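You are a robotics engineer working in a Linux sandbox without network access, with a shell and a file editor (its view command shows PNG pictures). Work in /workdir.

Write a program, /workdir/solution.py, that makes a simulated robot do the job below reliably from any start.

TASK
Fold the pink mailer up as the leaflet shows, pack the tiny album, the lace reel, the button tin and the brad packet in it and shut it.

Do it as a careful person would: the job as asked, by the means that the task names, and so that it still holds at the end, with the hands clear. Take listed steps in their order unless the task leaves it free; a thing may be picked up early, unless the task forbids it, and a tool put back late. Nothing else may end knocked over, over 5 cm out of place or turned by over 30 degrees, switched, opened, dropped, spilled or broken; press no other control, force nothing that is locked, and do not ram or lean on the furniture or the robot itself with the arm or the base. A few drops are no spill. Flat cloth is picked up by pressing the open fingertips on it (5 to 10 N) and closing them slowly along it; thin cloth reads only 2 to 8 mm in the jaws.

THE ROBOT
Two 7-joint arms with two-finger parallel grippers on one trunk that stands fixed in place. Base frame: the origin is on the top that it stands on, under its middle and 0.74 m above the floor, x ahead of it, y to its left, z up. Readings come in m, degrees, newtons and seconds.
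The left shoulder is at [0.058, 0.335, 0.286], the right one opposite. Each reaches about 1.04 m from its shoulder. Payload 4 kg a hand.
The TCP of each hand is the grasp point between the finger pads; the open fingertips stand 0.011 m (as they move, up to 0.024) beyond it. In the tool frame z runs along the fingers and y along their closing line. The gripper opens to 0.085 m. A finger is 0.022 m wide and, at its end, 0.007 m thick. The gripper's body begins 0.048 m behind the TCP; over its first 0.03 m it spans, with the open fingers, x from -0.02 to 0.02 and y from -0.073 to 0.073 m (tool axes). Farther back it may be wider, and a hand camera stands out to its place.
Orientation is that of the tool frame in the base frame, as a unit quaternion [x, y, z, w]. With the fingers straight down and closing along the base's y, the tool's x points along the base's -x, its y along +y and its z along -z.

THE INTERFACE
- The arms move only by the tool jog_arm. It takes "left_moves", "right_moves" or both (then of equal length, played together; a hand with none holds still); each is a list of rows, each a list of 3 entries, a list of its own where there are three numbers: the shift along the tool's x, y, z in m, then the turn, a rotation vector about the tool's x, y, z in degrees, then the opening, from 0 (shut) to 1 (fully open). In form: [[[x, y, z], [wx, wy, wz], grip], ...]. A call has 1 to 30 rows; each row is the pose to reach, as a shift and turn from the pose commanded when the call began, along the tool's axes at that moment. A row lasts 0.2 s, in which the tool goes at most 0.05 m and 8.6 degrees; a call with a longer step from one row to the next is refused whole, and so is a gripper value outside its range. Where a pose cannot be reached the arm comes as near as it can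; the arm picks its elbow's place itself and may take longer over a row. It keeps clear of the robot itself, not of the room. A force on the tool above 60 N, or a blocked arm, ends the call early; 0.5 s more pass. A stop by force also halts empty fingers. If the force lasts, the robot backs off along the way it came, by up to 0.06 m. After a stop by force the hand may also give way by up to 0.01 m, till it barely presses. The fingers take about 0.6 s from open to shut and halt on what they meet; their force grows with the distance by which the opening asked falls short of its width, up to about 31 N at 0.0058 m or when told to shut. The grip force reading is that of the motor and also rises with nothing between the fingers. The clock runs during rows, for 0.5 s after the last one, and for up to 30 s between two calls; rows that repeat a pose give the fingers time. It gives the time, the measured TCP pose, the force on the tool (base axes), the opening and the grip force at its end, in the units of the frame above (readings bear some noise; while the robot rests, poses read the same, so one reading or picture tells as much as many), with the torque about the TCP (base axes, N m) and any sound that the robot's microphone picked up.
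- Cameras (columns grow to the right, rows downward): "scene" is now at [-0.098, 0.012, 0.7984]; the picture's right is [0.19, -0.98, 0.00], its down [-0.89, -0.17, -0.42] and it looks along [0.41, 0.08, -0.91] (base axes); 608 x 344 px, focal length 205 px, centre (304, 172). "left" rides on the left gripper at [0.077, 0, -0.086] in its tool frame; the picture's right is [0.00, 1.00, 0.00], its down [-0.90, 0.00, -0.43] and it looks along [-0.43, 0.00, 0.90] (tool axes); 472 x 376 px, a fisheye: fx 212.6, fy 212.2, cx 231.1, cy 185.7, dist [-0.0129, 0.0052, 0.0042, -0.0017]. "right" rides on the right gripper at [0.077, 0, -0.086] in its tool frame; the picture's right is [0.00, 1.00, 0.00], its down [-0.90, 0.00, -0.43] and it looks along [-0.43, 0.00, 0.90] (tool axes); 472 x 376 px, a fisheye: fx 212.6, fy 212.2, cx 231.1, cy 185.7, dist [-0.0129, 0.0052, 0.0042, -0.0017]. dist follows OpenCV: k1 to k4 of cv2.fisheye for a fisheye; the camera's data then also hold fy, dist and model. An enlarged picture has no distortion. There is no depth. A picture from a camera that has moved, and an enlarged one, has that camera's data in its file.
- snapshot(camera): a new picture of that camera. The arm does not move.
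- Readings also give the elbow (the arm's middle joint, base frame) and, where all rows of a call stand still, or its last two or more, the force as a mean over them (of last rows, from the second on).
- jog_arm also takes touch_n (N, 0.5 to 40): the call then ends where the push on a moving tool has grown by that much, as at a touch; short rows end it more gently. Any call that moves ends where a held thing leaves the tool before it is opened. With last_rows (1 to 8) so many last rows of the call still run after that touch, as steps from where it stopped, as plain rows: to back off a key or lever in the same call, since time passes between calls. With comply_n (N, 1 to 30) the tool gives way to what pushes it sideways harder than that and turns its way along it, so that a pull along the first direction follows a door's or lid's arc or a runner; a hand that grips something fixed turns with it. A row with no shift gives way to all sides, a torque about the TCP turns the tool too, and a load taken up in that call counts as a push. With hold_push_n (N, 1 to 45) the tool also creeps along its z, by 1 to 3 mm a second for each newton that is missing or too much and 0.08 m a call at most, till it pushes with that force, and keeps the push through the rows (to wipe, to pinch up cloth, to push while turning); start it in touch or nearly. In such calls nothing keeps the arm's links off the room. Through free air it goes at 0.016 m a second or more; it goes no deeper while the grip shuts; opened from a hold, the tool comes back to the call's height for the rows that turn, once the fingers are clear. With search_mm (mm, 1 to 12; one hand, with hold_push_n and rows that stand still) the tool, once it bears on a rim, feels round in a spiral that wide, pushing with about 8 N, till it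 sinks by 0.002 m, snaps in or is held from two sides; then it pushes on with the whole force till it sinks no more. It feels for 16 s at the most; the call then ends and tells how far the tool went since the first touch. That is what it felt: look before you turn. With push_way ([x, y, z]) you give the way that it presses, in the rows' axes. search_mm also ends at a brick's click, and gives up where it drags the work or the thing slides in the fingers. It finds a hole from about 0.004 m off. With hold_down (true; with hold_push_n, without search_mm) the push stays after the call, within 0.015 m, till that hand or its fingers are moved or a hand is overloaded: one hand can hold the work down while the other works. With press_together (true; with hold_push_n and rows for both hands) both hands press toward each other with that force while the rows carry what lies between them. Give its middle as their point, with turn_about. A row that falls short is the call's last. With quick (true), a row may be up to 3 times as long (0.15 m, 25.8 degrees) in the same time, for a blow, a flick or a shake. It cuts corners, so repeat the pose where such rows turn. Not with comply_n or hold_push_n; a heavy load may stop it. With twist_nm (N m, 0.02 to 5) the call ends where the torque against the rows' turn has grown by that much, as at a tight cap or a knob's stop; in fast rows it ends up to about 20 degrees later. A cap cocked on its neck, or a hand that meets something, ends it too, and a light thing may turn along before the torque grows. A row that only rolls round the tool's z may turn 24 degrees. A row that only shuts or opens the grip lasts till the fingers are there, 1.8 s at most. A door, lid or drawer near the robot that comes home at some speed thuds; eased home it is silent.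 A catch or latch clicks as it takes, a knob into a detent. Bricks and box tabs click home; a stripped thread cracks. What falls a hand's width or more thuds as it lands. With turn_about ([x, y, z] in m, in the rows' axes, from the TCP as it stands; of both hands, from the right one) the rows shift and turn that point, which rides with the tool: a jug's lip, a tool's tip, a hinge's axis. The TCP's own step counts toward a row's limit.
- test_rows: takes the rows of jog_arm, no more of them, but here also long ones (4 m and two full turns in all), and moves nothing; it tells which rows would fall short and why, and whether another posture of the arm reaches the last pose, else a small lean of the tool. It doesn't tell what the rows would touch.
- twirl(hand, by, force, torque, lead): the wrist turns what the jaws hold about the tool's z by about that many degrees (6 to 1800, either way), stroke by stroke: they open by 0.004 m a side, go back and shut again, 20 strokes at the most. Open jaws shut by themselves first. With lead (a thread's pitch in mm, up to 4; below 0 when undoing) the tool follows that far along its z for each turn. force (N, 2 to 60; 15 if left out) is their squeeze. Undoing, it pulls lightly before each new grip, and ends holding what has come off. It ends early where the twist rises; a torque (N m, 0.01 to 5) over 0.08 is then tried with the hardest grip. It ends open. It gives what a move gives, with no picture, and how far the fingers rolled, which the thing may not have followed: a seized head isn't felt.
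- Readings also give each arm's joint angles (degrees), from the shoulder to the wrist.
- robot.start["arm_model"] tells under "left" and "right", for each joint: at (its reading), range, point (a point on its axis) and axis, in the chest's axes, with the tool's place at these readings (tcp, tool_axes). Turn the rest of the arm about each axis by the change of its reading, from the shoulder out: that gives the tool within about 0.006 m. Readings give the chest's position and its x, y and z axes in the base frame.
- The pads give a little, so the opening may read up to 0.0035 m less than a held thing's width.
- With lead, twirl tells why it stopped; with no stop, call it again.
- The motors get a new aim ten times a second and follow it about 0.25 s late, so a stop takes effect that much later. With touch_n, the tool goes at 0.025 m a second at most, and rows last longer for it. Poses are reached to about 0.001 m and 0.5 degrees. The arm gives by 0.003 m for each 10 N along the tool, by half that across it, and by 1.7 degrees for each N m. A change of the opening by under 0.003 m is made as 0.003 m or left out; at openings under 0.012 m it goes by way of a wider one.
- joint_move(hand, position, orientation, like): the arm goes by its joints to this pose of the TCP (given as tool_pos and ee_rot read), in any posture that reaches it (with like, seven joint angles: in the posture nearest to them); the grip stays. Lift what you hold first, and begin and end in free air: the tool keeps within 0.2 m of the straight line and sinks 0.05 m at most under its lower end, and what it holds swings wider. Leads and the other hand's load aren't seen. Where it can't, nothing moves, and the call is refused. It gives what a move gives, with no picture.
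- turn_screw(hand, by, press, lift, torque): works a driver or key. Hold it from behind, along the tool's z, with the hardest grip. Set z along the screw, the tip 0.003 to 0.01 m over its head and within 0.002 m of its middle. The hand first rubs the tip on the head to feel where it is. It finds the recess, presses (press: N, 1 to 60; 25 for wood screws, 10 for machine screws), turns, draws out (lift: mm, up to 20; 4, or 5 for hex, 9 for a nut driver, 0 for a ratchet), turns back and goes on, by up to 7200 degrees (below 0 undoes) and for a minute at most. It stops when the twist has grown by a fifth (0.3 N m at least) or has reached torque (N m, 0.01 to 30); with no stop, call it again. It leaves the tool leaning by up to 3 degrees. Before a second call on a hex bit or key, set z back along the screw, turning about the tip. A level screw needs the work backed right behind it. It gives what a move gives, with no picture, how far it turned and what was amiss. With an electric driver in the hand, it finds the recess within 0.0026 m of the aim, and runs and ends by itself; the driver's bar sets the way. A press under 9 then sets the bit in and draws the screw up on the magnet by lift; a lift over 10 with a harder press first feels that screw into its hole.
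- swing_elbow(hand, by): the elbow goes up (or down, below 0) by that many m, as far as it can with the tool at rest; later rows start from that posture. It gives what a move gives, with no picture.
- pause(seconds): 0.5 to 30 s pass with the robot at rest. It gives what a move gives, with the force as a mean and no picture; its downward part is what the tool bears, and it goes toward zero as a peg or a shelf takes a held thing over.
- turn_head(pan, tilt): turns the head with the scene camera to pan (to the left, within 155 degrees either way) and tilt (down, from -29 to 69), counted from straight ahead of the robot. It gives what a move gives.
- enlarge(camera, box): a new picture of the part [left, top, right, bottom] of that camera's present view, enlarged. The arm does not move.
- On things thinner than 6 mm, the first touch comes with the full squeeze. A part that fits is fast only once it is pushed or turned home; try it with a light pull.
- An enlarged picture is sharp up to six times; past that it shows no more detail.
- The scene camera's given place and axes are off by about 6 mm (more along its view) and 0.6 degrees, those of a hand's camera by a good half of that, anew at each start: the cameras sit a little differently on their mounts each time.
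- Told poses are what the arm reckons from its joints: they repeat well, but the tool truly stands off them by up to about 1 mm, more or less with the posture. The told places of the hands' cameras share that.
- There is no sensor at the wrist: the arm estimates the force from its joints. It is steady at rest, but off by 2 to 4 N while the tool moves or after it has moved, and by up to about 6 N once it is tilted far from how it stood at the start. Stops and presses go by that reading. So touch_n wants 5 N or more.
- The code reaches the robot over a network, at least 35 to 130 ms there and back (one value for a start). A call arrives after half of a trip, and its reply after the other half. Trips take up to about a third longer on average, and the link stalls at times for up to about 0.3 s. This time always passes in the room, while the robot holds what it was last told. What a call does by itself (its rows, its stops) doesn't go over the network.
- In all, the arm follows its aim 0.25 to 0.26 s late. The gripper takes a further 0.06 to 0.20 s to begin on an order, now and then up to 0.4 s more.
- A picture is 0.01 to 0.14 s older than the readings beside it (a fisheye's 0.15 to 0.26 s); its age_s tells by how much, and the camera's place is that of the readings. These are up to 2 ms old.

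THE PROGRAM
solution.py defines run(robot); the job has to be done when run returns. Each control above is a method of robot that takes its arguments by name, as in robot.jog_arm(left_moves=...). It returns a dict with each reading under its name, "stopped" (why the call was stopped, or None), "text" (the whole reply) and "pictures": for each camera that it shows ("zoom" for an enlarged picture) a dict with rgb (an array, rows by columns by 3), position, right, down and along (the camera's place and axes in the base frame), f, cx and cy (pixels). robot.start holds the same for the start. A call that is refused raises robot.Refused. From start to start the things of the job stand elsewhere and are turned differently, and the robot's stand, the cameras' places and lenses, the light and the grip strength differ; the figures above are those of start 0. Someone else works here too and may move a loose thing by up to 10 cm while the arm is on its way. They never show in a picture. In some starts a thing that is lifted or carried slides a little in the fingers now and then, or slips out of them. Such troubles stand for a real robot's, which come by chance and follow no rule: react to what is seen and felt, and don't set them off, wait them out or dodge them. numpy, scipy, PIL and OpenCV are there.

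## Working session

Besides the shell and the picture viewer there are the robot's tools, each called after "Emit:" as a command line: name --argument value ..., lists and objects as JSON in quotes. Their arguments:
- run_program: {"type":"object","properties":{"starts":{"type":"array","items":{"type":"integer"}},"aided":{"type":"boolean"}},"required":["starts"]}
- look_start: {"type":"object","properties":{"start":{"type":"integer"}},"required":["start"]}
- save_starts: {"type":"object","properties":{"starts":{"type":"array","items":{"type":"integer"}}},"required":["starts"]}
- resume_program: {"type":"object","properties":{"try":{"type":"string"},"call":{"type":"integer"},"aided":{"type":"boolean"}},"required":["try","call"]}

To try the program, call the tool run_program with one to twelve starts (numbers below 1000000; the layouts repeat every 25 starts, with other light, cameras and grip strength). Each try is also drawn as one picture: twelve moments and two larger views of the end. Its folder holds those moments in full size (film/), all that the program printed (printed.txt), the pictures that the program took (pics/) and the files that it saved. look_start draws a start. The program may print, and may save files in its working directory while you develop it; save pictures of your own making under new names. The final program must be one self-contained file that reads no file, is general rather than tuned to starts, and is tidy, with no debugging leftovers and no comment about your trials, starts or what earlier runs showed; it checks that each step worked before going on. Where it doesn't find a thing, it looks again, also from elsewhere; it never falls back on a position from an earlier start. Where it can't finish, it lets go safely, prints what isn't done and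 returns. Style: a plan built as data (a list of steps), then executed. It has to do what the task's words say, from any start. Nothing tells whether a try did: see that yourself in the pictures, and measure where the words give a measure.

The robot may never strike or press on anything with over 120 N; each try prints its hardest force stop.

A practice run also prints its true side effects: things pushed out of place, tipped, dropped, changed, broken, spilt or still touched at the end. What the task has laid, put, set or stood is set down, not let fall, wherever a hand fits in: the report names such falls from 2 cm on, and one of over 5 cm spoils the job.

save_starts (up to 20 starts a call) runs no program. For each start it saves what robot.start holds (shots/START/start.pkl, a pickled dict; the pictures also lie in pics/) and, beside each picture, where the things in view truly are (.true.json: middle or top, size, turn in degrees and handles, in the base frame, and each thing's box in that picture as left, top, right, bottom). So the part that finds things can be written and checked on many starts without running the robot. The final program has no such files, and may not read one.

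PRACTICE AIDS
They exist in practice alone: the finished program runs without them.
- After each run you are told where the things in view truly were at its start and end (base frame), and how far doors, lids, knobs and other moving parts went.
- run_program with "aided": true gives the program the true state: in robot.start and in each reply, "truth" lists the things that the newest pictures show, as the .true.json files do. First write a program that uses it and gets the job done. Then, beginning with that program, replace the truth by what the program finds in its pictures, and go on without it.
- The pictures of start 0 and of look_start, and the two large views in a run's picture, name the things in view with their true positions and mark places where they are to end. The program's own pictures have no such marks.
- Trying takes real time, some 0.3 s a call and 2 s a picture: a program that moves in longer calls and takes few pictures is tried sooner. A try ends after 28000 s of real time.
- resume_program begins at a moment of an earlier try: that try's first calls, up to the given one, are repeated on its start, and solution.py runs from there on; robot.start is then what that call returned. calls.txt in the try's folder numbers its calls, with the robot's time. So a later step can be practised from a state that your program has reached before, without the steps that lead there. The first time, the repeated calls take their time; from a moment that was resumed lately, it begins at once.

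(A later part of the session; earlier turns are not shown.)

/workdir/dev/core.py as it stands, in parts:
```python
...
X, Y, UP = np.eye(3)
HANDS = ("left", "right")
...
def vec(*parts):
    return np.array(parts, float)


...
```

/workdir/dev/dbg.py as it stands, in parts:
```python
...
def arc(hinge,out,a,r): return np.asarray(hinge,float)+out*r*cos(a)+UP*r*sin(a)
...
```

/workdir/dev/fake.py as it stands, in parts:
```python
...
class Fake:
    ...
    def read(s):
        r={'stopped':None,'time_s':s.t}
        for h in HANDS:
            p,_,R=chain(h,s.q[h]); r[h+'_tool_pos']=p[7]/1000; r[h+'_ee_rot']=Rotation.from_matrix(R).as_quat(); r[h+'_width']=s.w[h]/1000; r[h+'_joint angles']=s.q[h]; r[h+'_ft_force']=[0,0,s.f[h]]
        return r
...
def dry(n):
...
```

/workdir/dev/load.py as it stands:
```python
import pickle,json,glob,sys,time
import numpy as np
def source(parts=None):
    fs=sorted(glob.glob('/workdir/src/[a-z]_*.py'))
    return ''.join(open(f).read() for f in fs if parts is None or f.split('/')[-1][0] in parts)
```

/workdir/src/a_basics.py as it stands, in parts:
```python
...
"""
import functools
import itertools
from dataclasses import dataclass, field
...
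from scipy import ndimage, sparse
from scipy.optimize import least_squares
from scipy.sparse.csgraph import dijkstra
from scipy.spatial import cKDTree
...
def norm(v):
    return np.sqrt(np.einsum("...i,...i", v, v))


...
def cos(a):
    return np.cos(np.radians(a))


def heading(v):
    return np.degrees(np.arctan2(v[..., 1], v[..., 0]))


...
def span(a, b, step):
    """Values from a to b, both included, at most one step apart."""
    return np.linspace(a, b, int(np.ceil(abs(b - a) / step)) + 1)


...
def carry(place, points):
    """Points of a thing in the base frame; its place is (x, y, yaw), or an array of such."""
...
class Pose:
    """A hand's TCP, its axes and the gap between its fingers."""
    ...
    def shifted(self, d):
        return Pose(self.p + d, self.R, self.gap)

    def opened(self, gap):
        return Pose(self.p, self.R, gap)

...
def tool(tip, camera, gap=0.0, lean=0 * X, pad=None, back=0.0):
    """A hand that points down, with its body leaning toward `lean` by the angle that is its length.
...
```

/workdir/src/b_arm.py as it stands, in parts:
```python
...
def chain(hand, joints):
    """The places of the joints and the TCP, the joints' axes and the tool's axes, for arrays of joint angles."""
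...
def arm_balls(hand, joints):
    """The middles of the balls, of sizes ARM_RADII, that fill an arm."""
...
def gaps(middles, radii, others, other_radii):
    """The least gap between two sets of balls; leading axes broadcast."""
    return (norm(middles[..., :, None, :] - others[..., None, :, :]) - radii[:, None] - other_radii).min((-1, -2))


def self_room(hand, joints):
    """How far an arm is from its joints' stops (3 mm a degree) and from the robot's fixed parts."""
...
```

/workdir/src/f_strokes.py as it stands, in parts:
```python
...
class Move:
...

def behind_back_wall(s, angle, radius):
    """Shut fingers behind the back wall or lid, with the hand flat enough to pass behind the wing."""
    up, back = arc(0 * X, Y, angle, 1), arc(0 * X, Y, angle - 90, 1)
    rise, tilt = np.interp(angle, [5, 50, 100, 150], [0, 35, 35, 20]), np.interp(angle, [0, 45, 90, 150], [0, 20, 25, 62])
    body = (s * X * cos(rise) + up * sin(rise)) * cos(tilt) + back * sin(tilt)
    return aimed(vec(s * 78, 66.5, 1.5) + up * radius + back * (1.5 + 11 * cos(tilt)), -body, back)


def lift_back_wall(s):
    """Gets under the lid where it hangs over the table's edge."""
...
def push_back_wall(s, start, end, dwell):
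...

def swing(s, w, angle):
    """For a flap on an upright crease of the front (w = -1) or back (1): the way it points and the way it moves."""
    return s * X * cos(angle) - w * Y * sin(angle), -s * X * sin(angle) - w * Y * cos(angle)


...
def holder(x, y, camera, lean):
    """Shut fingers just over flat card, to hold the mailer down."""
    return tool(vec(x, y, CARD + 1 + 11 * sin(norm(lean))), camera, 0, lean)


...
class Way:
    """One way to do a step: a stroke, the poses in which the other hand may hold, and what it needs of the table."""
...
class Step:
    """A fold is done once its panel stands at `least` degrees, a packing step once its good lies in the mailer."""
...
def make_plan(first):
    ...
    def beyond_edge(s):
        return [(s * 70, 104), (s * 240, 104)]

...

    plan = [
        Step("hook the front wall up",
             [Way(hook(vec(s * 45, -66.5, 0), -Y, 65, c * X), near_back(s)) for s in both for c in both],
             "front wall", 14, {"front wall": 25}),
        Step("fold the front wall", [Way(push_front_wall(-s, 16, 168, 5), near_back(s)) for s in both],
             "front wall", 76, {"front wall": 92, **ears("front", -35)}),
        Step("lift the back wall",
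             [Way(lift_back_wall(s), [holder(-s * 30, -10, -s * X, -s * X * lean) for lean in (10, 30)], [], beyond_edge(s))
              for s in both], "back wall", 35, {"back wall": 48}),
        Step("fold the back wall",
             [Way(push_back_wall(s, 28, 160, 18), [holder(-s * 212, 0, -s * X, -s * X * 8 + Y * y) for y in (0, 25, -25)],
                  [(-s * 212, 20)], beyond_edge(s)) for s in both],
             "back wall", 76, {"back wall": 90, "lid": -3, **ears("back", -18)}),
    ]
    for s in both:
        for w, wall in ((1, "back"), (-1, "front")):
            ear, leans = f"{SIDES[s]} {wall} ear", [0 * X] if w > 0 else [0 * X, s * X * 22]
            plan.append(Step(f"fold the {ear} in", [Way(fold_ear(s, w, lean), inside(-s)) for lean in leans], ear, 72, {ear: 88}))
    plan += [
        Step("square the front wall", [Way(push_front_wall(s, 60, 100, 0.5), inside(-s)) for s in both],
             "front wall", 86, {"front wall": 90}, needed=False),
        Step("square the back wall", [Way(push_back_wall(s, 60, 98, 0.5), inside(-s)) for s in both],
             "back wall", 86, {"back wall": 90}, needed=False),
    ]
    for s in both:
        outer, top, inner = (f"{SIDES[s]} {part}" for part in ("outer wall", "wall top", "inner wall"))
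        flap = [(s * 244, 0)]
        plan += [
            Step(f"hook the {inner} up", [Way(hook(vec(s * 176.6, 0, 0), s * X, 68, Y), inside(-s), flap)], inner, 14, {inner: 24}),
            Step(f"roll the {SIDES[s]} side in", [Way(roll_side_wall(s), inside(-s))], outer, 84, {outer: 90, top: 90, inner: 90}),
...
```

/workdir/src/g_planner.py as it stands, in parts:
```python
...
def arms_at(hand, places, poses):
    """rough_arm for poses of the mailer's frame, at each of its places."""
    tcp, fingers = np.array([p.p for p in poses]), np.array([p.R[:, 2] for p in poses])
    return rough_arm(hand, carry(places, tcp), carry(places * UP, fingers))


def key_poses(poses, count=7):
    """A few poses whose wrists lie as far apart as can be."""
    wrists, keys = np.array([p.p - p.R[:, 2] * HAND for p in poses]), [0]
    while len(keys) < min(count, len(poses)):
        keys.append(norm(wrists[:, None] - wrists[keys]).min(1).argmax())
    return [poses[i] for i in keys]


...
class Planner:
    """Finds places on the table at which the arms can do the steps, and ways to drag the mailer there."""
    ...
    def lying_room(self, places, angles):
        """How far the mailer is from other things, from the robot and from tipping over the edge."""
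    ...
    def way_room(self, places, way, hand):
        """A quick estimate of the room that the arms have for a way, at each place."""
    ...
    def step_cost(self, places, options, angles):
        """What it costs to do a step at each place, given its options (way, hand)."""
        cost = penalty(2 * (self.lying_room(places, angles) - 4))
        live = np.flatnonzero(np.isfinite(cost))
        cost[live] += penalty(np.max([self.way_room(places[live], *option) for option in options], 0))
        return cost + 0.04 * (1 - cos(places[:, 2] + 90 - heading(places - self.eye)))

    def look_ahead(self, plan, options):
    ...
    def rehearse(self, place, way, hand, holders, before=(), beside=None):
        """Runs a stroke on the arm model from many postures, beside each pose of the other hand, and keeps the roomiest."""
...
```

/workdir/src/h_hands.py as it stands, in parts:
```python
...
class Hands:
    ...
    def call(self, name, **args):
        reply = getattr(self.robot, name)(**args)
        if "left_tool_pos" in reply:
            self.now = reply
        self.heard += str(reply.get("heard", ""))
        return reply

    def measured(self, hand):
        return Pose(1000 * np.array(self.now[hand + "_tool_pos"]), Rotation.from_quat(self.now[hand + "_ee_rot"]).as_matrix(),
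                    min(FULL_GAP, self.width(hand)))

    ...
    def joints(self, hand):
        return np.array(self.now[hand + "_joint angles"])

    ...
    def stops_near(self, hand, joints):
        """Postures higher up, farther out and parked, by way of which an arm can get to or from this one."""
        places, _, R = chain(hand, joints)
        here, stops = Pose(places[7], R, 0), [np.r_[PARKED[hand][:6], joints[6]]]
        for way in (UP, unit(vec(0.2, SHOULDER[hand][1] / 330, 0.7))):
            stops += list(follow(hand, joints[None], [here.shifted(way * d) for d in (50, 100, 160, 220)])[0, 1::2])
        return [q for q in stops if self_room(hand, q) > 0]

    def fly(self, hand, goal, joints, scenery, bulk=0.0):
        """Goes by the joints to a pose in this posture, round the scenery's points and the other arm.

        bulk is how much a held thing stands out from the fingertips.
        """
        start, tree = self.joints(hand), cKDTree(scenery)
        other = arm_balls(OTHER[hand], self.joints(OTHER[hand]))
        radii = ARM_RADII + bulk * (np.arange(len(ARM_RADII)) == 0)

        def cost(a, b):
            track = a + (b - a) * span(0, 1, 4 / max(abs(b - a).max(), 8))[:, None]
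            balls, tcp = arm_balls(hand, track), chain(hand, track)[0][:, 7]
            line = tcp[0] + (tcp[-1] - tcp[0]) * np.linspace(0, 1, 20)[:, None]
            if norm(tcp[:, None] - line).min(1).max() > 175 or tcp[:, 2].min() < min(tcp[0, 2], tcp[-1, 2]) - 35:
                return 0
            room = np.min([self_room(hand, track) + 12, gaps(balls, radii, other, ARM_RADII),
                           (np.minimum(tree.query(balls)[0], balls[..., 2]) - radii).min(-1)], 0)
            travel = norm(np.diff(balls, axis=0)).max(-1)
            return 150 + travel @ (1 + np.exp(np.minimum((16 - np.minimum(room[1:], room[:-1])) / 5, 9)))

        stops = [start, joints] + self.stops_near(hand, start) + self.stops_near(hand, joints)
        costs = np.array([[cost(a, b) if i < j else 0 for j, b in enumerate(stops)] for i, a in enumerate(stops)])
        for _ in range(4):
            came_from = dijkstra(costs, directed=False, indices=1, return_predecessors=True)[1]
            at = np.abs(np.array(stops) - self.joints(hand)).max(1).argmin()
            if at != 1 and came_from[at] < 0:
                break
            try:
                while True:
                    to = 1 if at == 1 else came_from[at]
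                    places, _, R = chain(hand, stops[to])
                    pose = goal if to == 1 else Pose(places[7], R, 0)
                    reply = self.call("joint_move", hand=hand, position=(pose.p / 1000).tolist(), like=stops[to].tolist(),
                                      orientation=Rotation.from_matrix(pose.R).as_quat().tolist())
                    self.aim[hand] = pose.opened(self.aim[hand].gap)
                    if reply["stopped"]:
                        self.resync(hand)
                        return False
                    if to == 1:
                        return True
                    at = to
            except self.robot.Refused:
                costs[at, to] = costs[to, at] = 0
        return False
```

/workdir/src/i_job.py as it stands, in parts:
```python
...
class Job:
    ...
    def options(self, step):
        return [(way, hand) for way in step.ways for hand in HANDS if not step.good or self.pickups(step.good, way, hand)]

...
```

```bash
cd /workdir; python3 - <<'EOF'
p='src/f_strokes.py'; s=open(p).read()
a=s.index('def behind_back_wall'); b=s.index('def swing(')
s=s[:a]+'''def push_back_wall(s, start, end, dwell, leave):
    """Comes in from the side, under the lid where it hangs over the table's edge, and sweeps it up."""
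    def at(angle):
        tip = arc(vec(s * 70, 66.5, 1.5), Y, angle, np.interp(angle, [30, 100, 135], [155, 115, 52]))
        lean = s * X * np.interp(angle, [60, 100, 140], [62, 45, 20]) + Y * np.interp(angle, [0, 70, 150], [0, 18, 12])
        return tool(tip + Y * np.interp(angle, [60, 110], [0, 12]), -s * X, 0, lean)

    before, after = at(start).shifted(s * X * 110), at(leave).shifted(s * X * 120)
    return [Move([before.shifted(UP * max(20, 90 - before.tip[2])), before]),
            Move([at(a) for a in span(start, end, 8)], dwell=dwell),
            Move([at(a) for a in span(end, leave, 10)] + [after, after.shifted(UP * 30)])]


'''+s[b:]
s=s.replace("return [(s * 70, 104), (s * 240, 104)]","return [(s * 70, 130), (s * 280, 130)]")
s=s.replace("[Way(lift_back_wall(s), [holder(-s * 30, -10, -s * X, -s * X * lean) for lean in (10, 30)], [], beyond_edge(s))\n              for s in both]",
 "[Way(push_back_wall(s, -22, 95, 0, 15), [holder(-s * 30, -10, -s * X, -s * X * lean) for lean in (10, 30)],\n                  [], beyond_edge(s)) for s in both]")
s=s.replace("push_back_wall(s, 28, 160, 18)","push_back_wall(s, 15, 160, 18, 60)")
a=s.index('        Step("square the back wall"'); b=s.index('    ]\n    for s in both:\n        outer')
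s=s[:a]+s[b:]
open(p,'w').write(s)
EOF
timeout 550 python3 dev/fake.py 13 0 1 2
```

```text
fold the left wing in: the left hand did not get there
fold the left wing in: the left hand did not get there
fold the left wing in: the left hand did not get there
fold the left wing in: the left hand did not get there
13 [298, -162, 100] edge 494 cpu 11+14 sim 434 flights 69 hfwu:R51 ffw:R28 
  DRAG r-1/0 n2 room 27 -> [401, -324, -91] lbw:L30 fbw:L102 flbei:L50 flfei:L56 frbei:R15 frfei:R33 hliwu:L58 rlsi:L52 hriwu:R91 
  DRAG r-1/0 n2 room 53 -> [402, -204, 89] rrsi:L38 album:R100/141 reel:R96/67 tin:R109/92 packet:R100/53 bt:L24 flwi:R35 flwi:R35 flwi:R35 flwi:R35 FAIL could not fold the left wing in
roll the right side in: the left hand did not get there
roll the right side in: the left hand did not get there
roll the right side in: the left hand did not get there
roll the right side in: the left hand did not get there
0 [312, -195, 128] edge 492 cpu 10+11 sim 300 flights 45 hfwu:L47 ffw:L47 
  DRAG r-1/0 n2 room 27 -> [403, -319, -90] lbw:L30 fbw:L102 flbei:L50 flfei:L56 frbei:R16 frfei:R33 hliwu:L59 rlsi:L52 hriwu:R90 
  DRAG r-1/0 n2 room 53 -> [402, -219, 90] rrsi:L33 rrsi:L33 rrsi:L33 rrsi:L33 FAIL could not roll the right side in
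bend the tuck: the left hand did not get there
bend the tuck: the left hand did not get there
bend the tuck: the left hand did not get there
bend the tuck: the left hand did not get there
1 [270, -137, 56] edge 442 cpu 8+13 sim 429 flights 63 hfwu:R51 ffw:R50 
  DRAG r1/0 n3 room 27 -> [352, -420, -90] lbw:L30 fbw:L51 flbei:L46 flfei:L57 frbei:R26 frfei:R34 hliwu:L57 
  DRAG r1/0 n3 room 26 -> [352, -200, 90] rlsi:R47 hriwu:L34 rrsi:L34 album:R74/33 reel:R69/39 tin:R83/92 packet:R62/59 bt:R46 bt:R46 bt:R46 bt:R46 FAIL could not bend the tuck
roll the right side in: the left hand did not get there
roll the right side in: the left hand did not get there
roll the right side in: the left hand did not get there
roll the right side in: the left hand did not get there
2 [346, -187, 83] edge 492 cpu 11+10 sim 293 flights 45 hfwu:R51 ffw:R26 
  DRAG r1/0 n2 room 20 -> [403, -320, -90] lbw:L30 fbw:L102 flbei:L50 flfei:L56 frbei:R16 frfei:R33 hliwu:L59 rlsi:L52 hriwu:R90 
  DRAG r-1/0 n2 room 53 -> [403, -220, 90] rrsi:L32 rrsi:L32 rrsi:L32 rrsi:L32 FAIL could not roll the right side in
```

```bash
cd /workdir; python3 - <<'EOF'
p='src/h_hands.py'; s=open(p).read()
a=s.index('    def fly(self')
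s=s[:a]+'''    def fly(self, hand, goal, joints, scenery, bulk=0.0):
        """Goes by the joints to a pose in this posture, round the scenery's points and the other arm.

        bulk is how much a held thing stands out from the fingertips.
        """
        start, tree = self.joints(hand), cKDTree(scenery)
        other = arm_balls(OTHER[hand], self.joints(OTHER[hand]))
        radii = ARM_RADII + bulk * (np.arange(len(ARM_RADII)) == 0)

        def cost(a, b):
            track = a + (b - a) * span(0, 1, 4 / max(abs(b - a).max(), 8))[:, None]
            balls = arm_balls(hand, track)
            room = np.min([self_room(hand, track) + 12, gaps(balls, radii, other, ARM_RADII),
                           (np.minimum(tree.query(balls)[0], balls[..., 2]) - radii).min(-1)], 0)
            travel = norm(np.diff(balls, axis=0)).max(-1)
            return 150 + travel @ (1 + np.exp(np.minimum((16 - np.minimum(room[1:], room[:-1])) / 5, 12)))

        stops = [start, joints] + self.stops_near(hand, start) + self.stops_near(hand, joints)
        costs = np.array([[cost(a, b) if i < j else 0 for j, b in enumerate(stops)] for i, a in enumerate(stops)])
        came_from, at = dijkstra(costs, directed=False, indices=1, return_predecessors=True)[1], 0
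        while at != 1:
            at = came_from[at]
            if not self.hop(hand, stops[at], goal if at == 1 else None):
                return False
        return True

    def hop(self, hand, joints, pose=None, halvings=3):
        """Goes straight by the joints; in halves where the tool would swing wide or the robot refuses."""
        start = self.joints(hand)
        places, _, R = chain(hand, start + (joints - start) * np.linspace(0, 1, 20)[:, None])
        tcp, pose = places[:, 7], pose or Pose(places[-1, 7], R[-1], 0)
        line = tcp[0] + (tcp[-1] - tcp[0]) * np.linspace(0, 1, 20)[:, None]
        if norm(tcp[:, None] - line).min(1).max() < 175 and tcp[:, 2].min() > min(tcp[0, 2], tcp[-1, 2]) - 35:
            with contextlib.suppress(self.robot.Refused):
                reply = self.call("joint_move", hand=hand, position=(pose.p / 1000).tolist(), like=joints.tolist(),
                                  orientation=Rotation.from_matrix(pose.R).as_quat().tolist())
                self.aim[hand] = (self.measured(hand) if reply["stopped"] else pose).opened(self.aim[hand].gap)
                return not reply["stopped"]
        return (halvings > 0 and self.hop(hand, (start + joints) / 2, None, halvings - 1)
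                and self.hop(hand, joints, pose, halvings - 1))
'''
open(p,'w').write(s)
p='src/a_basics.py'; s=open(p).read()
s=s.replace("import functools\n","import contextlib\nimport functools\n").replace("from scipy.optimize import least_squares\n","")
open(p,'w').write(s)
EOF
cat > /tmp/d1.py <<'EOF'
import sys; sys.argv=['x']
exec(open('/workdir/dev/fake.py').read())
dry(13)
job=JOB; pl=job.planner
ang=dict(FLAT); 
P=np.array([(403,-140,-90),(425,-15,-90),(400,-320,-90),(400,-200,-90),(400,-60,-90),(380,0,-90),(330,-200,-60),(330,-100,-120)],float)
face=cos(pl.places[:,2]+90-heading(pl.places-pl.eye))>0.5
for st in job.plan:
    if st.good and 0: continue
    ops=job.options(st) if not st.good else [(w,h) for w in st.ways for h in HANDS]
    r=np.array([pl.way_room(P,w,h) for w,h in ops]).max(0)
    c=pl.step_cost(pl.places,ops,ang)
    print('%-32s'%st.name,r.round().astype(int),pl.lying_room(P,ang).round().astype(int),(c[face]<0.5).sum(),np.isfinite(c[face]).sum(),pl.places[face][c[face].argmin()].round())
    ang.update(st.leaves)
EOF
python3 /tmp/d1.py
```

```text
13 [298, -162, 100] edge 494 cpu 12+14 sim 520 flights 83 hfwu:R51 ffw:R28 
  DRAG r-1/0 n2 room 27 -> [401, -324, -91] lbw:L30 fbw:L102 flbei:L50 flfei:L56 frbei:R15 frfei:R33 hliwu:L58 rlsi:L52 hriwu:R91 
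  DRAG r-1/0 n2 room 53 -> [402, -204, 89] rrsi:L38 album:R100/141 reel:R96/67 tin:R109/92 packet:R100/53 bt:L24 flwi:R35 frwi:L36 sl:R32
hook the front wall up           [60 60 60 60 60 60 36 60] [ 30 -28  32  33  -7 -67  90  38] 1821 2089 [ 343. -163. -111.]
fold the front wall              [  2 -19 -38 -40 -46 -58 -72 -31] [ 30 -28  31  32  -7 -67  90  45] 263 439 [ 401. -304. -131.]
lift the back wall               [ 60  60  60  60  60  60 -99 -99] [ 27 -28  28  29  -7 -67  90  60] 106 122 [ 383.  -84. -101.]
fold the back wall               [ 60  60  60  60  60  60 -99 -99] [ 42 -28  43  44  -7 -67  90  60] 92 110 [ 383.  -84. -101.]
fold the left back ear in        [ 33  18  60  54  12 -30 -46  11] [ 57 -28  72  73  -7 -67  90  60] 480 688 [ 402. -184. -111.]
fold the left front ear in       [ 60  29  60  60  40 -46   9  11] [ 57 -28  73  74  -7 -67  90  60] 1253 1517 [ 402. -184. -111.]
fold the right back ear in       [  -3   10   19   -7  -19  -30    1 -182] [ 57 -28  72  73  -7 -67  90  67] 169 283 [ 400. -424. -101.]
fold the right front ear in      [-34  13  52 -18 -23 -14  52  -2] [ 57 -28  73  74  -7 -67  90  67] 532 735 [ 403. -124. -121.]
square the front wall            [ 42  27  35  31  59  -2 -16   0] [ 57 -28  72  73  -7 -67  90  67] 879 1170 [ 400. -424. -131.]
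hook the left inner wall up      [ 60  21  60  60  54 -69  60  40] [ 57 -28  72  73  -7 -67  90  67] 1035 1292 [ 343. -163. -111.]
roll the left side in            [ -34  -14   60   60  -78  -95 -111   11] [ 61 -25  72  73  -5 -64  95  67] 385 519 [ 402. -184. -111.]
hook the right inner wall up     [60 60 60 60 60 60 60 19] [ 71  50  72  73  74  35 141 107] 1223 1508 [404.  -4. -91.]
roll the right side in           [ -73   24  -71  -96  -26    9  -80 -148] [ 71  50  72  73  74  35 141  66] 56 118 [405.  36. -81.]
pack the tiny album              [60 60 11 60 60 60 60 60] [ 71  50  72  73  74  35 146 107] 2775 3188 [404.  -4. -91.]
pack the lace reel               [60 60 60 60 60 60 60 60] [ 71  50  72  73  74  35 146 107] 3438 3827 [404.  -4. -91.]
pack the button tin              [60 60 36 60 60 60 60 60] [ 71  50  72  73  74  35 146 107] 3034 3466 [404.  -4. -91.]
pack the brad packet             [60 60 60 60 60 60 60 60] [ 71  50  72  73  74  35 146 107] 3189 3575 [404.  -4. -91.]
bend the tuck                    [ 60  60  60  60  60  60 -22 -57] [ 71  50  72  73  74  35 146 107] 1269 1485 [404.  -4. -91.]
fold the left wing in            [ 44  10  60  60   0 -37 -12 -29] [ 73  52  74  75  76  35 147 107] 804 975 [ 402. -184. -111.]
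fold the right wing in           [   2    5   60   28  -20  -37  -38 -188] [ 73  52  75  76  77  35 148 107] 838 984 [ 180. -462. -141.]
shut the lid                     [ 34  20 -63 -10  42  38  16  60] [ 74  53  75  76  78  35 149 107] 1154 1417 [364.  -3. -91.]
```

```bash
cd /workdir; python3 - <<'EOF'
p='src/g_planner.py'; s=open(p).read()
s=s.replace("""        return cost + 0.04 * (1 - cos(places[:, 2] + 90 - heading(places - self.eye)))
""","""        askew = 1 - cos(places[:, 2] + 90 - heading(places - self.eye))
        return cost + 0.1 * askew + 3 * np.maximum(askew - 0.6, 0)
""")
open(p,'w').write(s)
EOF
(python3 dev/fake.py 0 1 2 3 4 5 6 7 8 9 10 11 12 > /tmp/f1.txt 2>&1 &); OMP_NUM_THREADS=1 python3 dev/fake.py 13 14 15 16 17 18 19 20 21 22 24 > /tmp/f2.txt 2>&1; sleep 60; cat /tmp/f1.txt /tmp/f2.txt | cut -c1-260
```

```text
   !! jog left self -6 other 96 box 99 [  60.   57.    7.   64.  101.  -31. -177.]
   !! fly left self -6 other 75 box 93 [  54.   46.    6.   77.  101.  -35. -171.]
0 [312, -195, 128] edge 492 cpu 10+14 sim 541 flights 93 hfwu:L47 ffw:L47 
  DRAG r-1/0 n2 room 27 -> [403, -319, -90] lbw:L30 fbw:L102 flbei:L50 flfei:L56 frbei:R16 frfei:R33 hliwu:L59 rlsi:L52 hriwu:R90 
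  DRAG r1/0 n3 room 71 -> [403, -439, -90] rrsi:R11 album:R25/50 reel:R29/141 tin:R43/48 packet:R13/93 bt:L67 flwi:L67 frwi:R64 
  DRAG r1/0 n2 room 74 -> [404, -579, -90] sl:R38
1 [270, -137, 56] edge 442 cpu 8+16 sim 603 flights 108 hfwu:R51 ffw:R50 
  DRAG r1/0 n3 room 27 -> [352, -420, -90] lbw:L30 fbw:L51 flbei:L46 flfei:L57 frbei:R26 frfei:R34 hliwu:L57 
  DRAG r1/22 n3 room 58 -> [352, -420, -110] rlsi:L38 hriwu:R74 
  DRAG r-1/22 n2 room 35 -> [352, 60, -80] rrsi:R21 album:L63/29 reel:R124/31 tin:R90/132 packet:R124/59 bt:L35 
  DRAG l1/0 n2 room 35 -> [352, -240, -80] flwi:L28 frwi:R28 
  DRAG l1/0 n2 room 74 -> [352, -240, -130] sl:R32
   !! jog left self -7 other 95 box 99 [  60.   57.    7.   64.  101.  -31. -177.]
   !! fly left self -7 other 75 box 93 [  54.   46.    6.   76.  101.  -36. -172.]
2 [346, -187, 83] edge 492 cpu 10+16 sim 536 flights 93 hfwu:R51 ffw:R26 
  DRAG r1/0 n2 room 20 -> [403, -320, -90] lbw:L30 fbw:L102 flbei:L50 flfei:L56 frbei:R16 frfei:R33 hliwu:L59 rlsi:L52 hriwu:R90 
  DRAG r1/0 n3 room 71 -> [403, -440, -90] rrsi:R11 album:R25/85 reel:R29/141 tin:R43/75 packet:R13/120 bt:L67 flwi:L67 frwi:R64 
  DRAG r1/0 n2 room 74 -> [403, -580, -90] sl:R38
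3 [372, -248, 125] edge 542 cpu 13+13 sim 493 flights 74 hfwu:R47 ffw:L32 
  DRAG r-1/0 n2 room 27 -> [452, -38, -90] lbw:L30 fbw:L78 flbei:L29 flfei:L38 frbei:R23 frfei:R18 hliwu:L89 rlsi:L46 hriwu:R85 rrsi:R17 album:R87/114 reel:R118/87 tin:R100/69 packet:L80/53 bt:L64 flwi:L26 frwi:R21 sl:R13
4 [289, -185, 80] edge 443 cpu 8+2 sim 34 flights 8 hfwu:L42 FAIL no place was found from which to fold the front wall
   !! fly left self 3 other 161 box 3 [  62.   52.   -0.   47.   -5.   72. -151.]
5 [250, -165, 53] edge 442 cpu 9+17 sim 599 flights 106 hfwu:R51 ffw:R34 
  DRAG r1/0 n3 room 27 -> [352, -420, -90] lbw:L30 fbw:L52 flbei:L46 flfei:L57 frbei:R26 frfei:R34 hliwu:L57 
  DRAG r1/22 n3 room 65 -> [352, -420, -110] rlsi:L38 hriwu:R75 
  DRAG r-1/22 n2 room 25 -> [352, 80, -80] rrsi:R28 album:L53/45 reel:R135/32 tin:R101/141 packet:R136/66 bt:L40 
  DRAG l1/0 n3 room 25 -> [352, -240, -80] flwi:L28 frwi:R28 
  DRAG l1/0 n2 room 74 -> [352, -240, -130] sl:R32
   !! fly left self 49 other 42 box 3 [  65.   63.    0.   36.   -4.   71. -155.]
   !! jog left self 3 other -18 box 99 [  79.   56.   -2.   60.   42.   65. -101.]
   !! fly left self 37 other -18 box 49 [  76.   43.   -2.   78.   43.   60. -101.]
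   !! fly left self 49 other 42 box 3 [  65.   63.    0.   36.   -4.   71. -155.]
6 [204, -138, 143] edge 442 cpu 10+18 sim 595 flights 105 hfwu:R15 ffw:R35 
  DRAG r1/0 n6 room 27 -> [359, -394, -89] lbw:L30 fbw:L79 flbei:L50 flfei:L46 frbei:R20 frfei:R54 hliwu:L53 rlsi:L3 hriwu:R63 
  DRAG l1/-22 n2 room 60 -> [351, 66, -79] rrsi:R23 album:L62/98 reel:R135/52 tin:L79/47 packet:R126/56 bt:L33 
  DRAG l1/0 n2 room 60 -> [356, -234, -79] flwi:L26 frwi:R26 
  DRAG l1/0 n2 room 74 -> [354, -94, -79] sl:L34
7 [244, -297, 88] edge 442 cpu 8+1 sim 33 flights 9 hfwu:R31 FAIL no place was found from which to fold the front wall
   !! jog left self -7 other 95 box 99 [  60.   58.    7.   63.  101.  -31. -177.]
   !! fly left self -7 other 75 box 93 [  54.   46.    6.   76.  101.  -36. -172.]
8 [255, -185, 75] edge 493 cpu 11+16 sim 551 flights 95 hfwu:R51 ffw:R9 
  DRAG r1/0 n5 room 20 -> [404, -319, -90] lbw:L30 fbw:L103 flbei:L50 flfei:L56 frbei:R16 frfei:R34 hliwu:L60 rlsi:L52 hriwu:R90 
  DRAG r1/0 n6 room 71 -> [404, -439, -90] rrsi:R11 album:R26/141 reel:R30/128 tin:R33/137 packet:R13/141 bt:L67 flwi:L67 frwi:R64 
  DRAG r1/0 n5 room 74 -> [404, -579, -90] sl:R38
9 [273, -261, 69] edge 440 cpu 10+1 sim 32 flights 8 hfwu:R51 FAIL no place was found from which to fold the front wall
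10 [200, -165, -176] edge 442 cpu 10+1 sim 34 flights 8 hfwu:L64 FAIL no place was found from which to fold the front wall
11 [169, -81, 37] edge 342 cpu 6+1 sim 37 flights 8 hfwu:R20 FAIL no place was found from which to fold the front wall
   !! jog left self -8 other 92 box 99 [  60.   58.    7.   63.  102.  -32. -178.]
   !! fly left self -8 other 74 box 93 [  54.   46.    6.   76.  101.  -36. -172.]
12 [299, -174, 65] edge 492 cpu 10+14 sim 547 flights 93 hfwu:R51 ffw:R52 
  DRAG r1/0 n5 room 15 -> [400, -322, -90] lbw:L30 fbw:L101 flbei:L50 flfei:L56 frbei:R14 frfei:R33 hliwu:L58 rlsi:L52 hriwu:R91 
  DRAG r1/0 n5 room 71 -> [400, -442, -90] rrsi:R10 album:R25/112 reel:R28/131 tin:R31/141 packet:R12/106 bt:L67 flwi:L67 frwi:R65 
  DRAG r1/0 n2 room 74 -> [399, -582, -90] sl:R37
13 [298, -162, 100] edge 494 cpu 10+15 sim 530 flights 88 hfwu:R51 ffw:R28 
  DRAG r-1/0 n2 room 27 -> [401, -324, -91] lbw:L30 fbw:L102 flbei:L50 flfei:L56 frbei:R15 frfei:R33 hliwu:L58 rlsi:L52 hriwu:R91 
  DRAG r-1/0 n4 room 27 -> [405, 36, -91] rrsi:R20 album:R103/82 reel:R141/34 tin:R110/91 packet:R139/81 bt:R66 
  DRAG r1/0 n2 room 27 -> [403, -124, -81] flwi:L11 frwi:R26 sl:R26
   !! fly right self 81 other -21 box 219 [-15.   0.   0.  95.  -0.  70.  70.]
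14 [213, -74, 62] edge 340 cpu 5+15 sim 589 flights 99 hfwu:L46 ffw:R21 
  DRAG l1/0 n3 room 22 -> [332, -23, -115] lbw:R19 fbw:R16 flbei:L24 flfei:L8 
  DRAG r-1/0 n3 room 25 -> [360, 5, -65] frbei:R33 frfei:R20 
  DRAG r-1/0 n6 room 29 -> [389, 34, -135] hliwu:L82 rlsi:L22 hriwu:L28 
  DRAG r-1/0 n2 room 30 -> [432, 104, -95] rrsi:R25 album:L31/49 reel:L58/48 tin:L79/34 packet:L50/115 bt:R64 flwi:L29 frwi:R21 sl:L36
   !! fly left self 89 other 359 box -5 [34. 45. -0. 86. 20. 74. 31.]
   !! fly left self 58 other 368 box -4 [ 33.   2.  -1. 126.  33.  31. 120.]
15 [322, -129, 98] edge 541 cpu 12+16 sim 514 flights 82 hfwu:L51 ffw:R13 
  DRAG r-1/0 n2 room 14 -> [452, -258, -90] lbw:L30 fbw:L87 flbei:L50 flfei:L56 frbei:R31 frfei:R34 hliwu:L81 rlsi:L52 hriwu:R107 
  DRAG r1/0 n3 room 45 -> [451, -38, -90] rrsi:R17 album:R52/87 reel:L120/50 tin:R89/141 packet:L80/128 bt:L64 flwi:L25 frwi:R20 sl:R14
   !! fly left self 7 other 23 box 2 [  66.   69.    0.   22.   -4.   79. -156.]
   !! jog left self -1 other 156 box 99 [  66.   69.    0.   20.   -4.   82. -156.]
   !! fly left self -1 other 160 box 3 [  62.   52.   -0.   47.   -5.   72. -151.]
   !! fly right self 127 other -33 box 153 [ 61.  18. -14.  83. -76.  18. -54.]
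   !! fly right self -37 other -32 box 153 [ 100.   22.  -21.  104. -114.  -31.  -69.]
   !! fly right self -44 other 103 box 141 [ 138.   26.  -27.  125. -152.  -79.  -85.]
   !! fly right self 22 other -76 box 110 [ 16.  14.  -5.  74. -89.  -4.  19.]
   !! fly right self 68 other -26 box 103 [ 80.  27.  -0.  96.   8.  94. -30.]
   !! fly right self -50 other 36 box 33 [174.  54.  -0. 116.  16. 100.   3.]
   !! fly right self -56 other 47 box 27 [ 76.  26. -12. 103.   4.  91.  51.]
   !! fly right self 30 other -27 box 43 [-15.  -0.   0.  95.   0.  70.  54.]
   !! fly left self -38 other 46 box 26 [144.  50.  36.  81.  18.  88. -37.]
   !! fly left self -31 other 44 box 39 [64. 25. 18. 88.  9. 80.  7.]
   !! fly left self 9 other -78 box 29 [101.  54. -17.  56.  52. 112. 136.]
16 [317, -195, 88] edge 442 cpu 10+21 sim 605 flights 114 hfwu:R51 ffw:R22 
  DRAG r1/0 n4 room 20 -> [350, -422, -90] lbw:L30 fbw:L49 flbei:L46 flfei:L45 frbei:R26 frfei:R32 hliwu:L56 
  DRAG r1/22 n3 room 71 -> [350, -422, -110] rlsi:L38 hriwu:R72 
  DRAG r-1/22 n4 room 23 -> [252, -141, -170] rrsi:R14 album:R57/78 reel:R52/64 tin:R34/90 packet:R52/137 
  DRAG r-1/0 n5 room 37 -> [112, -141, -170] bt:R2 flwi:R45 frwi:R4 
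  DRAG r-1/0 n2 room 37 -> [232, -141, -160] sl:R7
   !! fly left self 11 other 25 box 2 [  66.   69.    0.   24.   -4.   78. -156.]
17 [257, -251, 97] edge 441 cpu 11+17 sim 594 flights 104 hfwu:L29 ffw:R6 
  DRAG r1/0 n3 room 27 -> [351, -420, -90] lbw:L30 fbw:L53 flbei:L45 flfei:L56 frbei:R26 frfei:R35 hliwu:L56 
  DRAG r1/22 n3 room 71 -> [351, -420, -110] rlsi:L38 hriwu:R75 
  DRAG r-1/0 n3 room 18 -> [351, 260, -90] rrsi:R24 album:R93/40 reel:R74/33 tin:R109/111 packet:R63/44 bt:R62 flwi:L22 frwi:R53 
  DRAG r-1/0 n4 room 20 -> [351, 260, -40] sl:L38
18 [254, -181, -27] edge 392 cpu 5+2 sim 15 flights 6 FAIL no place was found from which to hook the front wall up
   !! fly left self 12 other 25 box 2 [  66.   69.    0.   24.   -4.   78. -156.]
   !! fly left self 13 other 34 box -4 [  84.   70.   32.   25.  -32.   79. -171.]
   !! fly left self 7 other 37 box -3 [  87.   53.   34.   51.  -30.   72. -161.]
19 [214, -178, 79] edge 442 cpu 9+19 sim 594 flights 107 hfwu:R51 ffw:R9 
  DRAG r1/0 n3 room 27 -> [353, -419, -90] lbw:L30 fbw:L53 flbei:L46 flfei:L57 frbei:R27 frfei:R35 hliwu:L57 
  DRAG r1/22 n3 room 71 -> [353, -419, -110] rlsi:L39 hriwu:R75 
  DRAG r1/22 n2 room 39 -> [233, -459, -80] rrsi:R13 
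  DRAG r1/22 n3 room 39 -> [353, -279, -90] album:L61/30 reel:L100/39 tin:L61/74 packet:L37/45 bt:L64 flwi:L60 frwi:R31 
  DRAG l1/0 n3 room 74 -> [353, -279, -140] sl:R32
20 [360, -261, 118] edge 542 cpu 13+15 sim 544 flights 91 hfwu:R50 ffw:L17 
  DRAG r-1/0 n2 room 27 -> [453, -259, -90] lbw:L30 fbw:L86 flbei:L50 flfei:L56 frbei:R31 frfei:R34 hliwu:L81 rlsi:L52 hriwu:R108 
  DRAG r-1/0 n2 room 25 -> [452, 141, -100] rrsi:R25 album:R141/71 reel:R134/141 tin:R141/52 packet:R118/66 bt:R55 flwi:L53 frwi:R37 sl:L31
21 [358, -247, 144] edge 539 cpu 12+15 sim 503 flights 82 hfwu:L51 ffw:L55 
  DRAG r-1/0 n2 room 27 -> [452, -255, -89] lbw:L30 fbw:L92 flbei:L50 flfei:L56 frbei:R31 frfei:R34 hliwu:L81 rlsi:L52 hriwu:R107 
  DRAG r1/0 n2 room 56 -> [449, -35, -89] rrsi:R17 album:L114/135 reel:R118/117 tin:L141/77 packet:R84/112 bt:L64 flwi:L23 frwi:R20 sl:R13
   !! fly left self 13 other 25 box 2 [  66.   69.    0.   24.   -4.   78. -156.]
   !! fly left self 13 other 36 box -4 [  84.   70.   32.   25.  -32.   79. -171.]
   !! fly left self 8 other 38 box -3 [  87.   53.   34.   51.  -30.   72. -161.]
22 [245, -171, 112] edge 442 cpu 10+18 sim 600 flights 111 hfwu:R51 ffw:L42 
  DRAG r1/0 n5 room 25 -> [355, -418, -90] lbw:L30 fbw:L54 flbei:L46 flfei:L58 frbei:R27 frfei:R36 hliwu:L58 
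  DRAG r1/22 n3 room 64 -> [355, -418, -110] rlsi:L39 hriwu:R76 
  DRAG r1/22 n2 room 30 -> [235, -458, -80] rrsi:R13 
  DRAG r1/22 n3 room 40 -> [354, -258, -90] album:L76/69 reel:L131/15 tin:L85/50 packet:L54/30 bt:L61 flwi:L53 frwi:R23 
  DRAG l1/0 n2 room 74 -> [354, -238, -130] sl:R33
   !! fly left self 8 other 23 box 2 [  66.   69.    0.   23.   -4.   79. -156.]
24 [205, -105, 106] edge 444 cpu 9+18 sim 602 flights 109 hfwu:R15 ffw:L15 
  DRAG r1/0 n4 room 20 -> [354, -420, -90] lbw:L30 fbw:L50 flbei:L47 flfei:L45 frbei:R27 frfei:R33 hliwu:L58 
  DRAG r1/22 n3 room 63 -> [354, -420, -110] rlsi:L39 hriwu:R73 
  DRAG r-1/22 n2 room 25 -> [354, 20, -40] rrsi:R23 album:L139/38 reel:R75/89 tin:R75/138 packet:L85/70 
  DRAG l1/0 n2 room 25 -> [354, -260, -90] bt:L63 flwi:L54 frwi:R23 
  DRAG l1/0 n2 room 74 -> [354, -240, -130] sl:R33
```

```bash
cd /workdir; cat > /tmp/d2.py <<'EOF'
import sys; A=sys.argv[1:]; sys.argv=['x']
exec(open('/workdir/dev/fake.py').read())
Planner.look_ahead=lambda s,plan,o:{st.name:(np.zeros(len(s.places)),)*2 for st in plan}
Job.work=lambda s:None
def why(pl,place,way,hand):
    low = np.concatenate([p.p + HAND_BALLS[:, :3] @ p.R.T for p in way.poses + way.holders]); low = low[low[:, 2] - np.resize(HAND_BALLS[:, 3], len(low)) < 28]
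    o=f'{hand[0]} low {pl.table.room(carry(place,low)).min():.0f}'
    own,b=arms_at(hand,place[None],key_poses(way.poses)); o+=f' own {own.min():.0f}'
    oth,ob=arms_at(OTHER[hand],place[None],way.holders)
    apart = norm(b.reshape(1, 1, 4 * b.shape[1], 1, 3) - ob[:, :, None]).min((-1, -2)) - 96
    o+=f' oth {oth[0].round()} apart {apart[0].round()}'
    if own.min()>-60 and oth.max()>-60: o+=f' reh alone {pl.rehearse(place,way,hand,[]).room:.0f} both {pl.rehearse(place,way,hand,way.holders).room:.0f}'
    return o
for n in A:
    dry(int(n)); job=JOB; pl=job.planner
    for st in job.plan[:2]:
        if st is job.plan[0] and n not in('18','23'): continue
        for way,hand in job.options(st):
            w=why(pl,job.place,way,hand)
            if 'reh' in w: print('   ',st.name[:4],st.ways.index(way) if 0 else [x is way for x in st.ways].index(True),w)
EOF
python3 /tmp/d2.py 4 7 9 10 11 18 17 8 2>&1 | grep -v '!!'
```

```text
4 [289, -185, 80] edge 443 cpu 1+0 sim 14 flights 6 
    fold 0 r low 190 own 47 oth [-10. -10. -24.] apart [ 88. 118. 151.] reh alone 54 both -23
    fold 1 r low 136 own -15 oth [ 75.  81. -17.] apart [137. 182. 164.] reh alone -5 both -5
7 [244, -297, 88] edge 442 cpu 1+0 sim 16 flights 6 
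    fold 1 r low 246 own -10 oth [39. 47.  3.] apart [137. 182. 164.] reh alone -2 both -2
9 [273, -261, 69] edge 440 cpu 1+0 sim 15 flights 6 
    fold 0 r low 255 own 65 oth [-52. -94. -44.] apart [126. 173. 164.] reh alone 61 both -40
    fold 1 r low 215 own -44 oth [ 84. 140.  -1.] apart [137. 182. 164.] reh alone -21 both -21
10 [200, -165, -176] edge 442 cpu 1+0 sim 16 flights 6 
    fold 1 r low -32 own 72 oth [-65. -31. -36.] apart [  2.  60. 115.] reh alone 60 both -51
11 [169, -81, 37] edge 342 cpu 1+0 sim 16 flights 6 
    fold 0 r low 230 own 99 oth [-90. -24. -81.] apart [137. 182. 164.] reh alone 58 both -33
18 [254, -181, -27] edge 392 cpu 1+0 sim 15 flights 6 
    hook 0 l low 295 own -31 oth [ 90.   1. 138.] apart [-17. -48.  12.] reh alone -30 both -30
    hook 1 l low 295 own -31 oth [ 90.   1. 138.] apart [-17. -48.  12.] reh alone -15 both -15
    hook 2 l low 171 own 8 oth [162. 175. 152.] apart [ 67. 117.  75.] reh alone 23 both -11
    hook 3 l low 171 own 8 oth [162. 175. 152.] apart [ 67. 117.  75.] reh alone 23 both -11
    fold 0 r low 272 own -54 oth [81.  2. 86.] apart [137. 182. 164.] reh alone -28 both -28
17 [257, -251, 97] edge 441 cpu 1+0 sim 15 flights 6 
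    fold 0 r low 247 own 57 oth [ -18. -209.  -60.] apart [ 60.  45. 124.] reh alone 37 both -34
    fold 1 r low 196 own 4 oth [26. 30. -4.] apart [137. 182. 164.] reh alone 6 both 6
8 [255, -185, 75] edge 493 cpu 1+0 sim 15 flights 6 
    fold 0 r low 220 own 69 oth [-37. -45.   4.] apart [ 99. 113. 163.] reh alone 72 both 9
```

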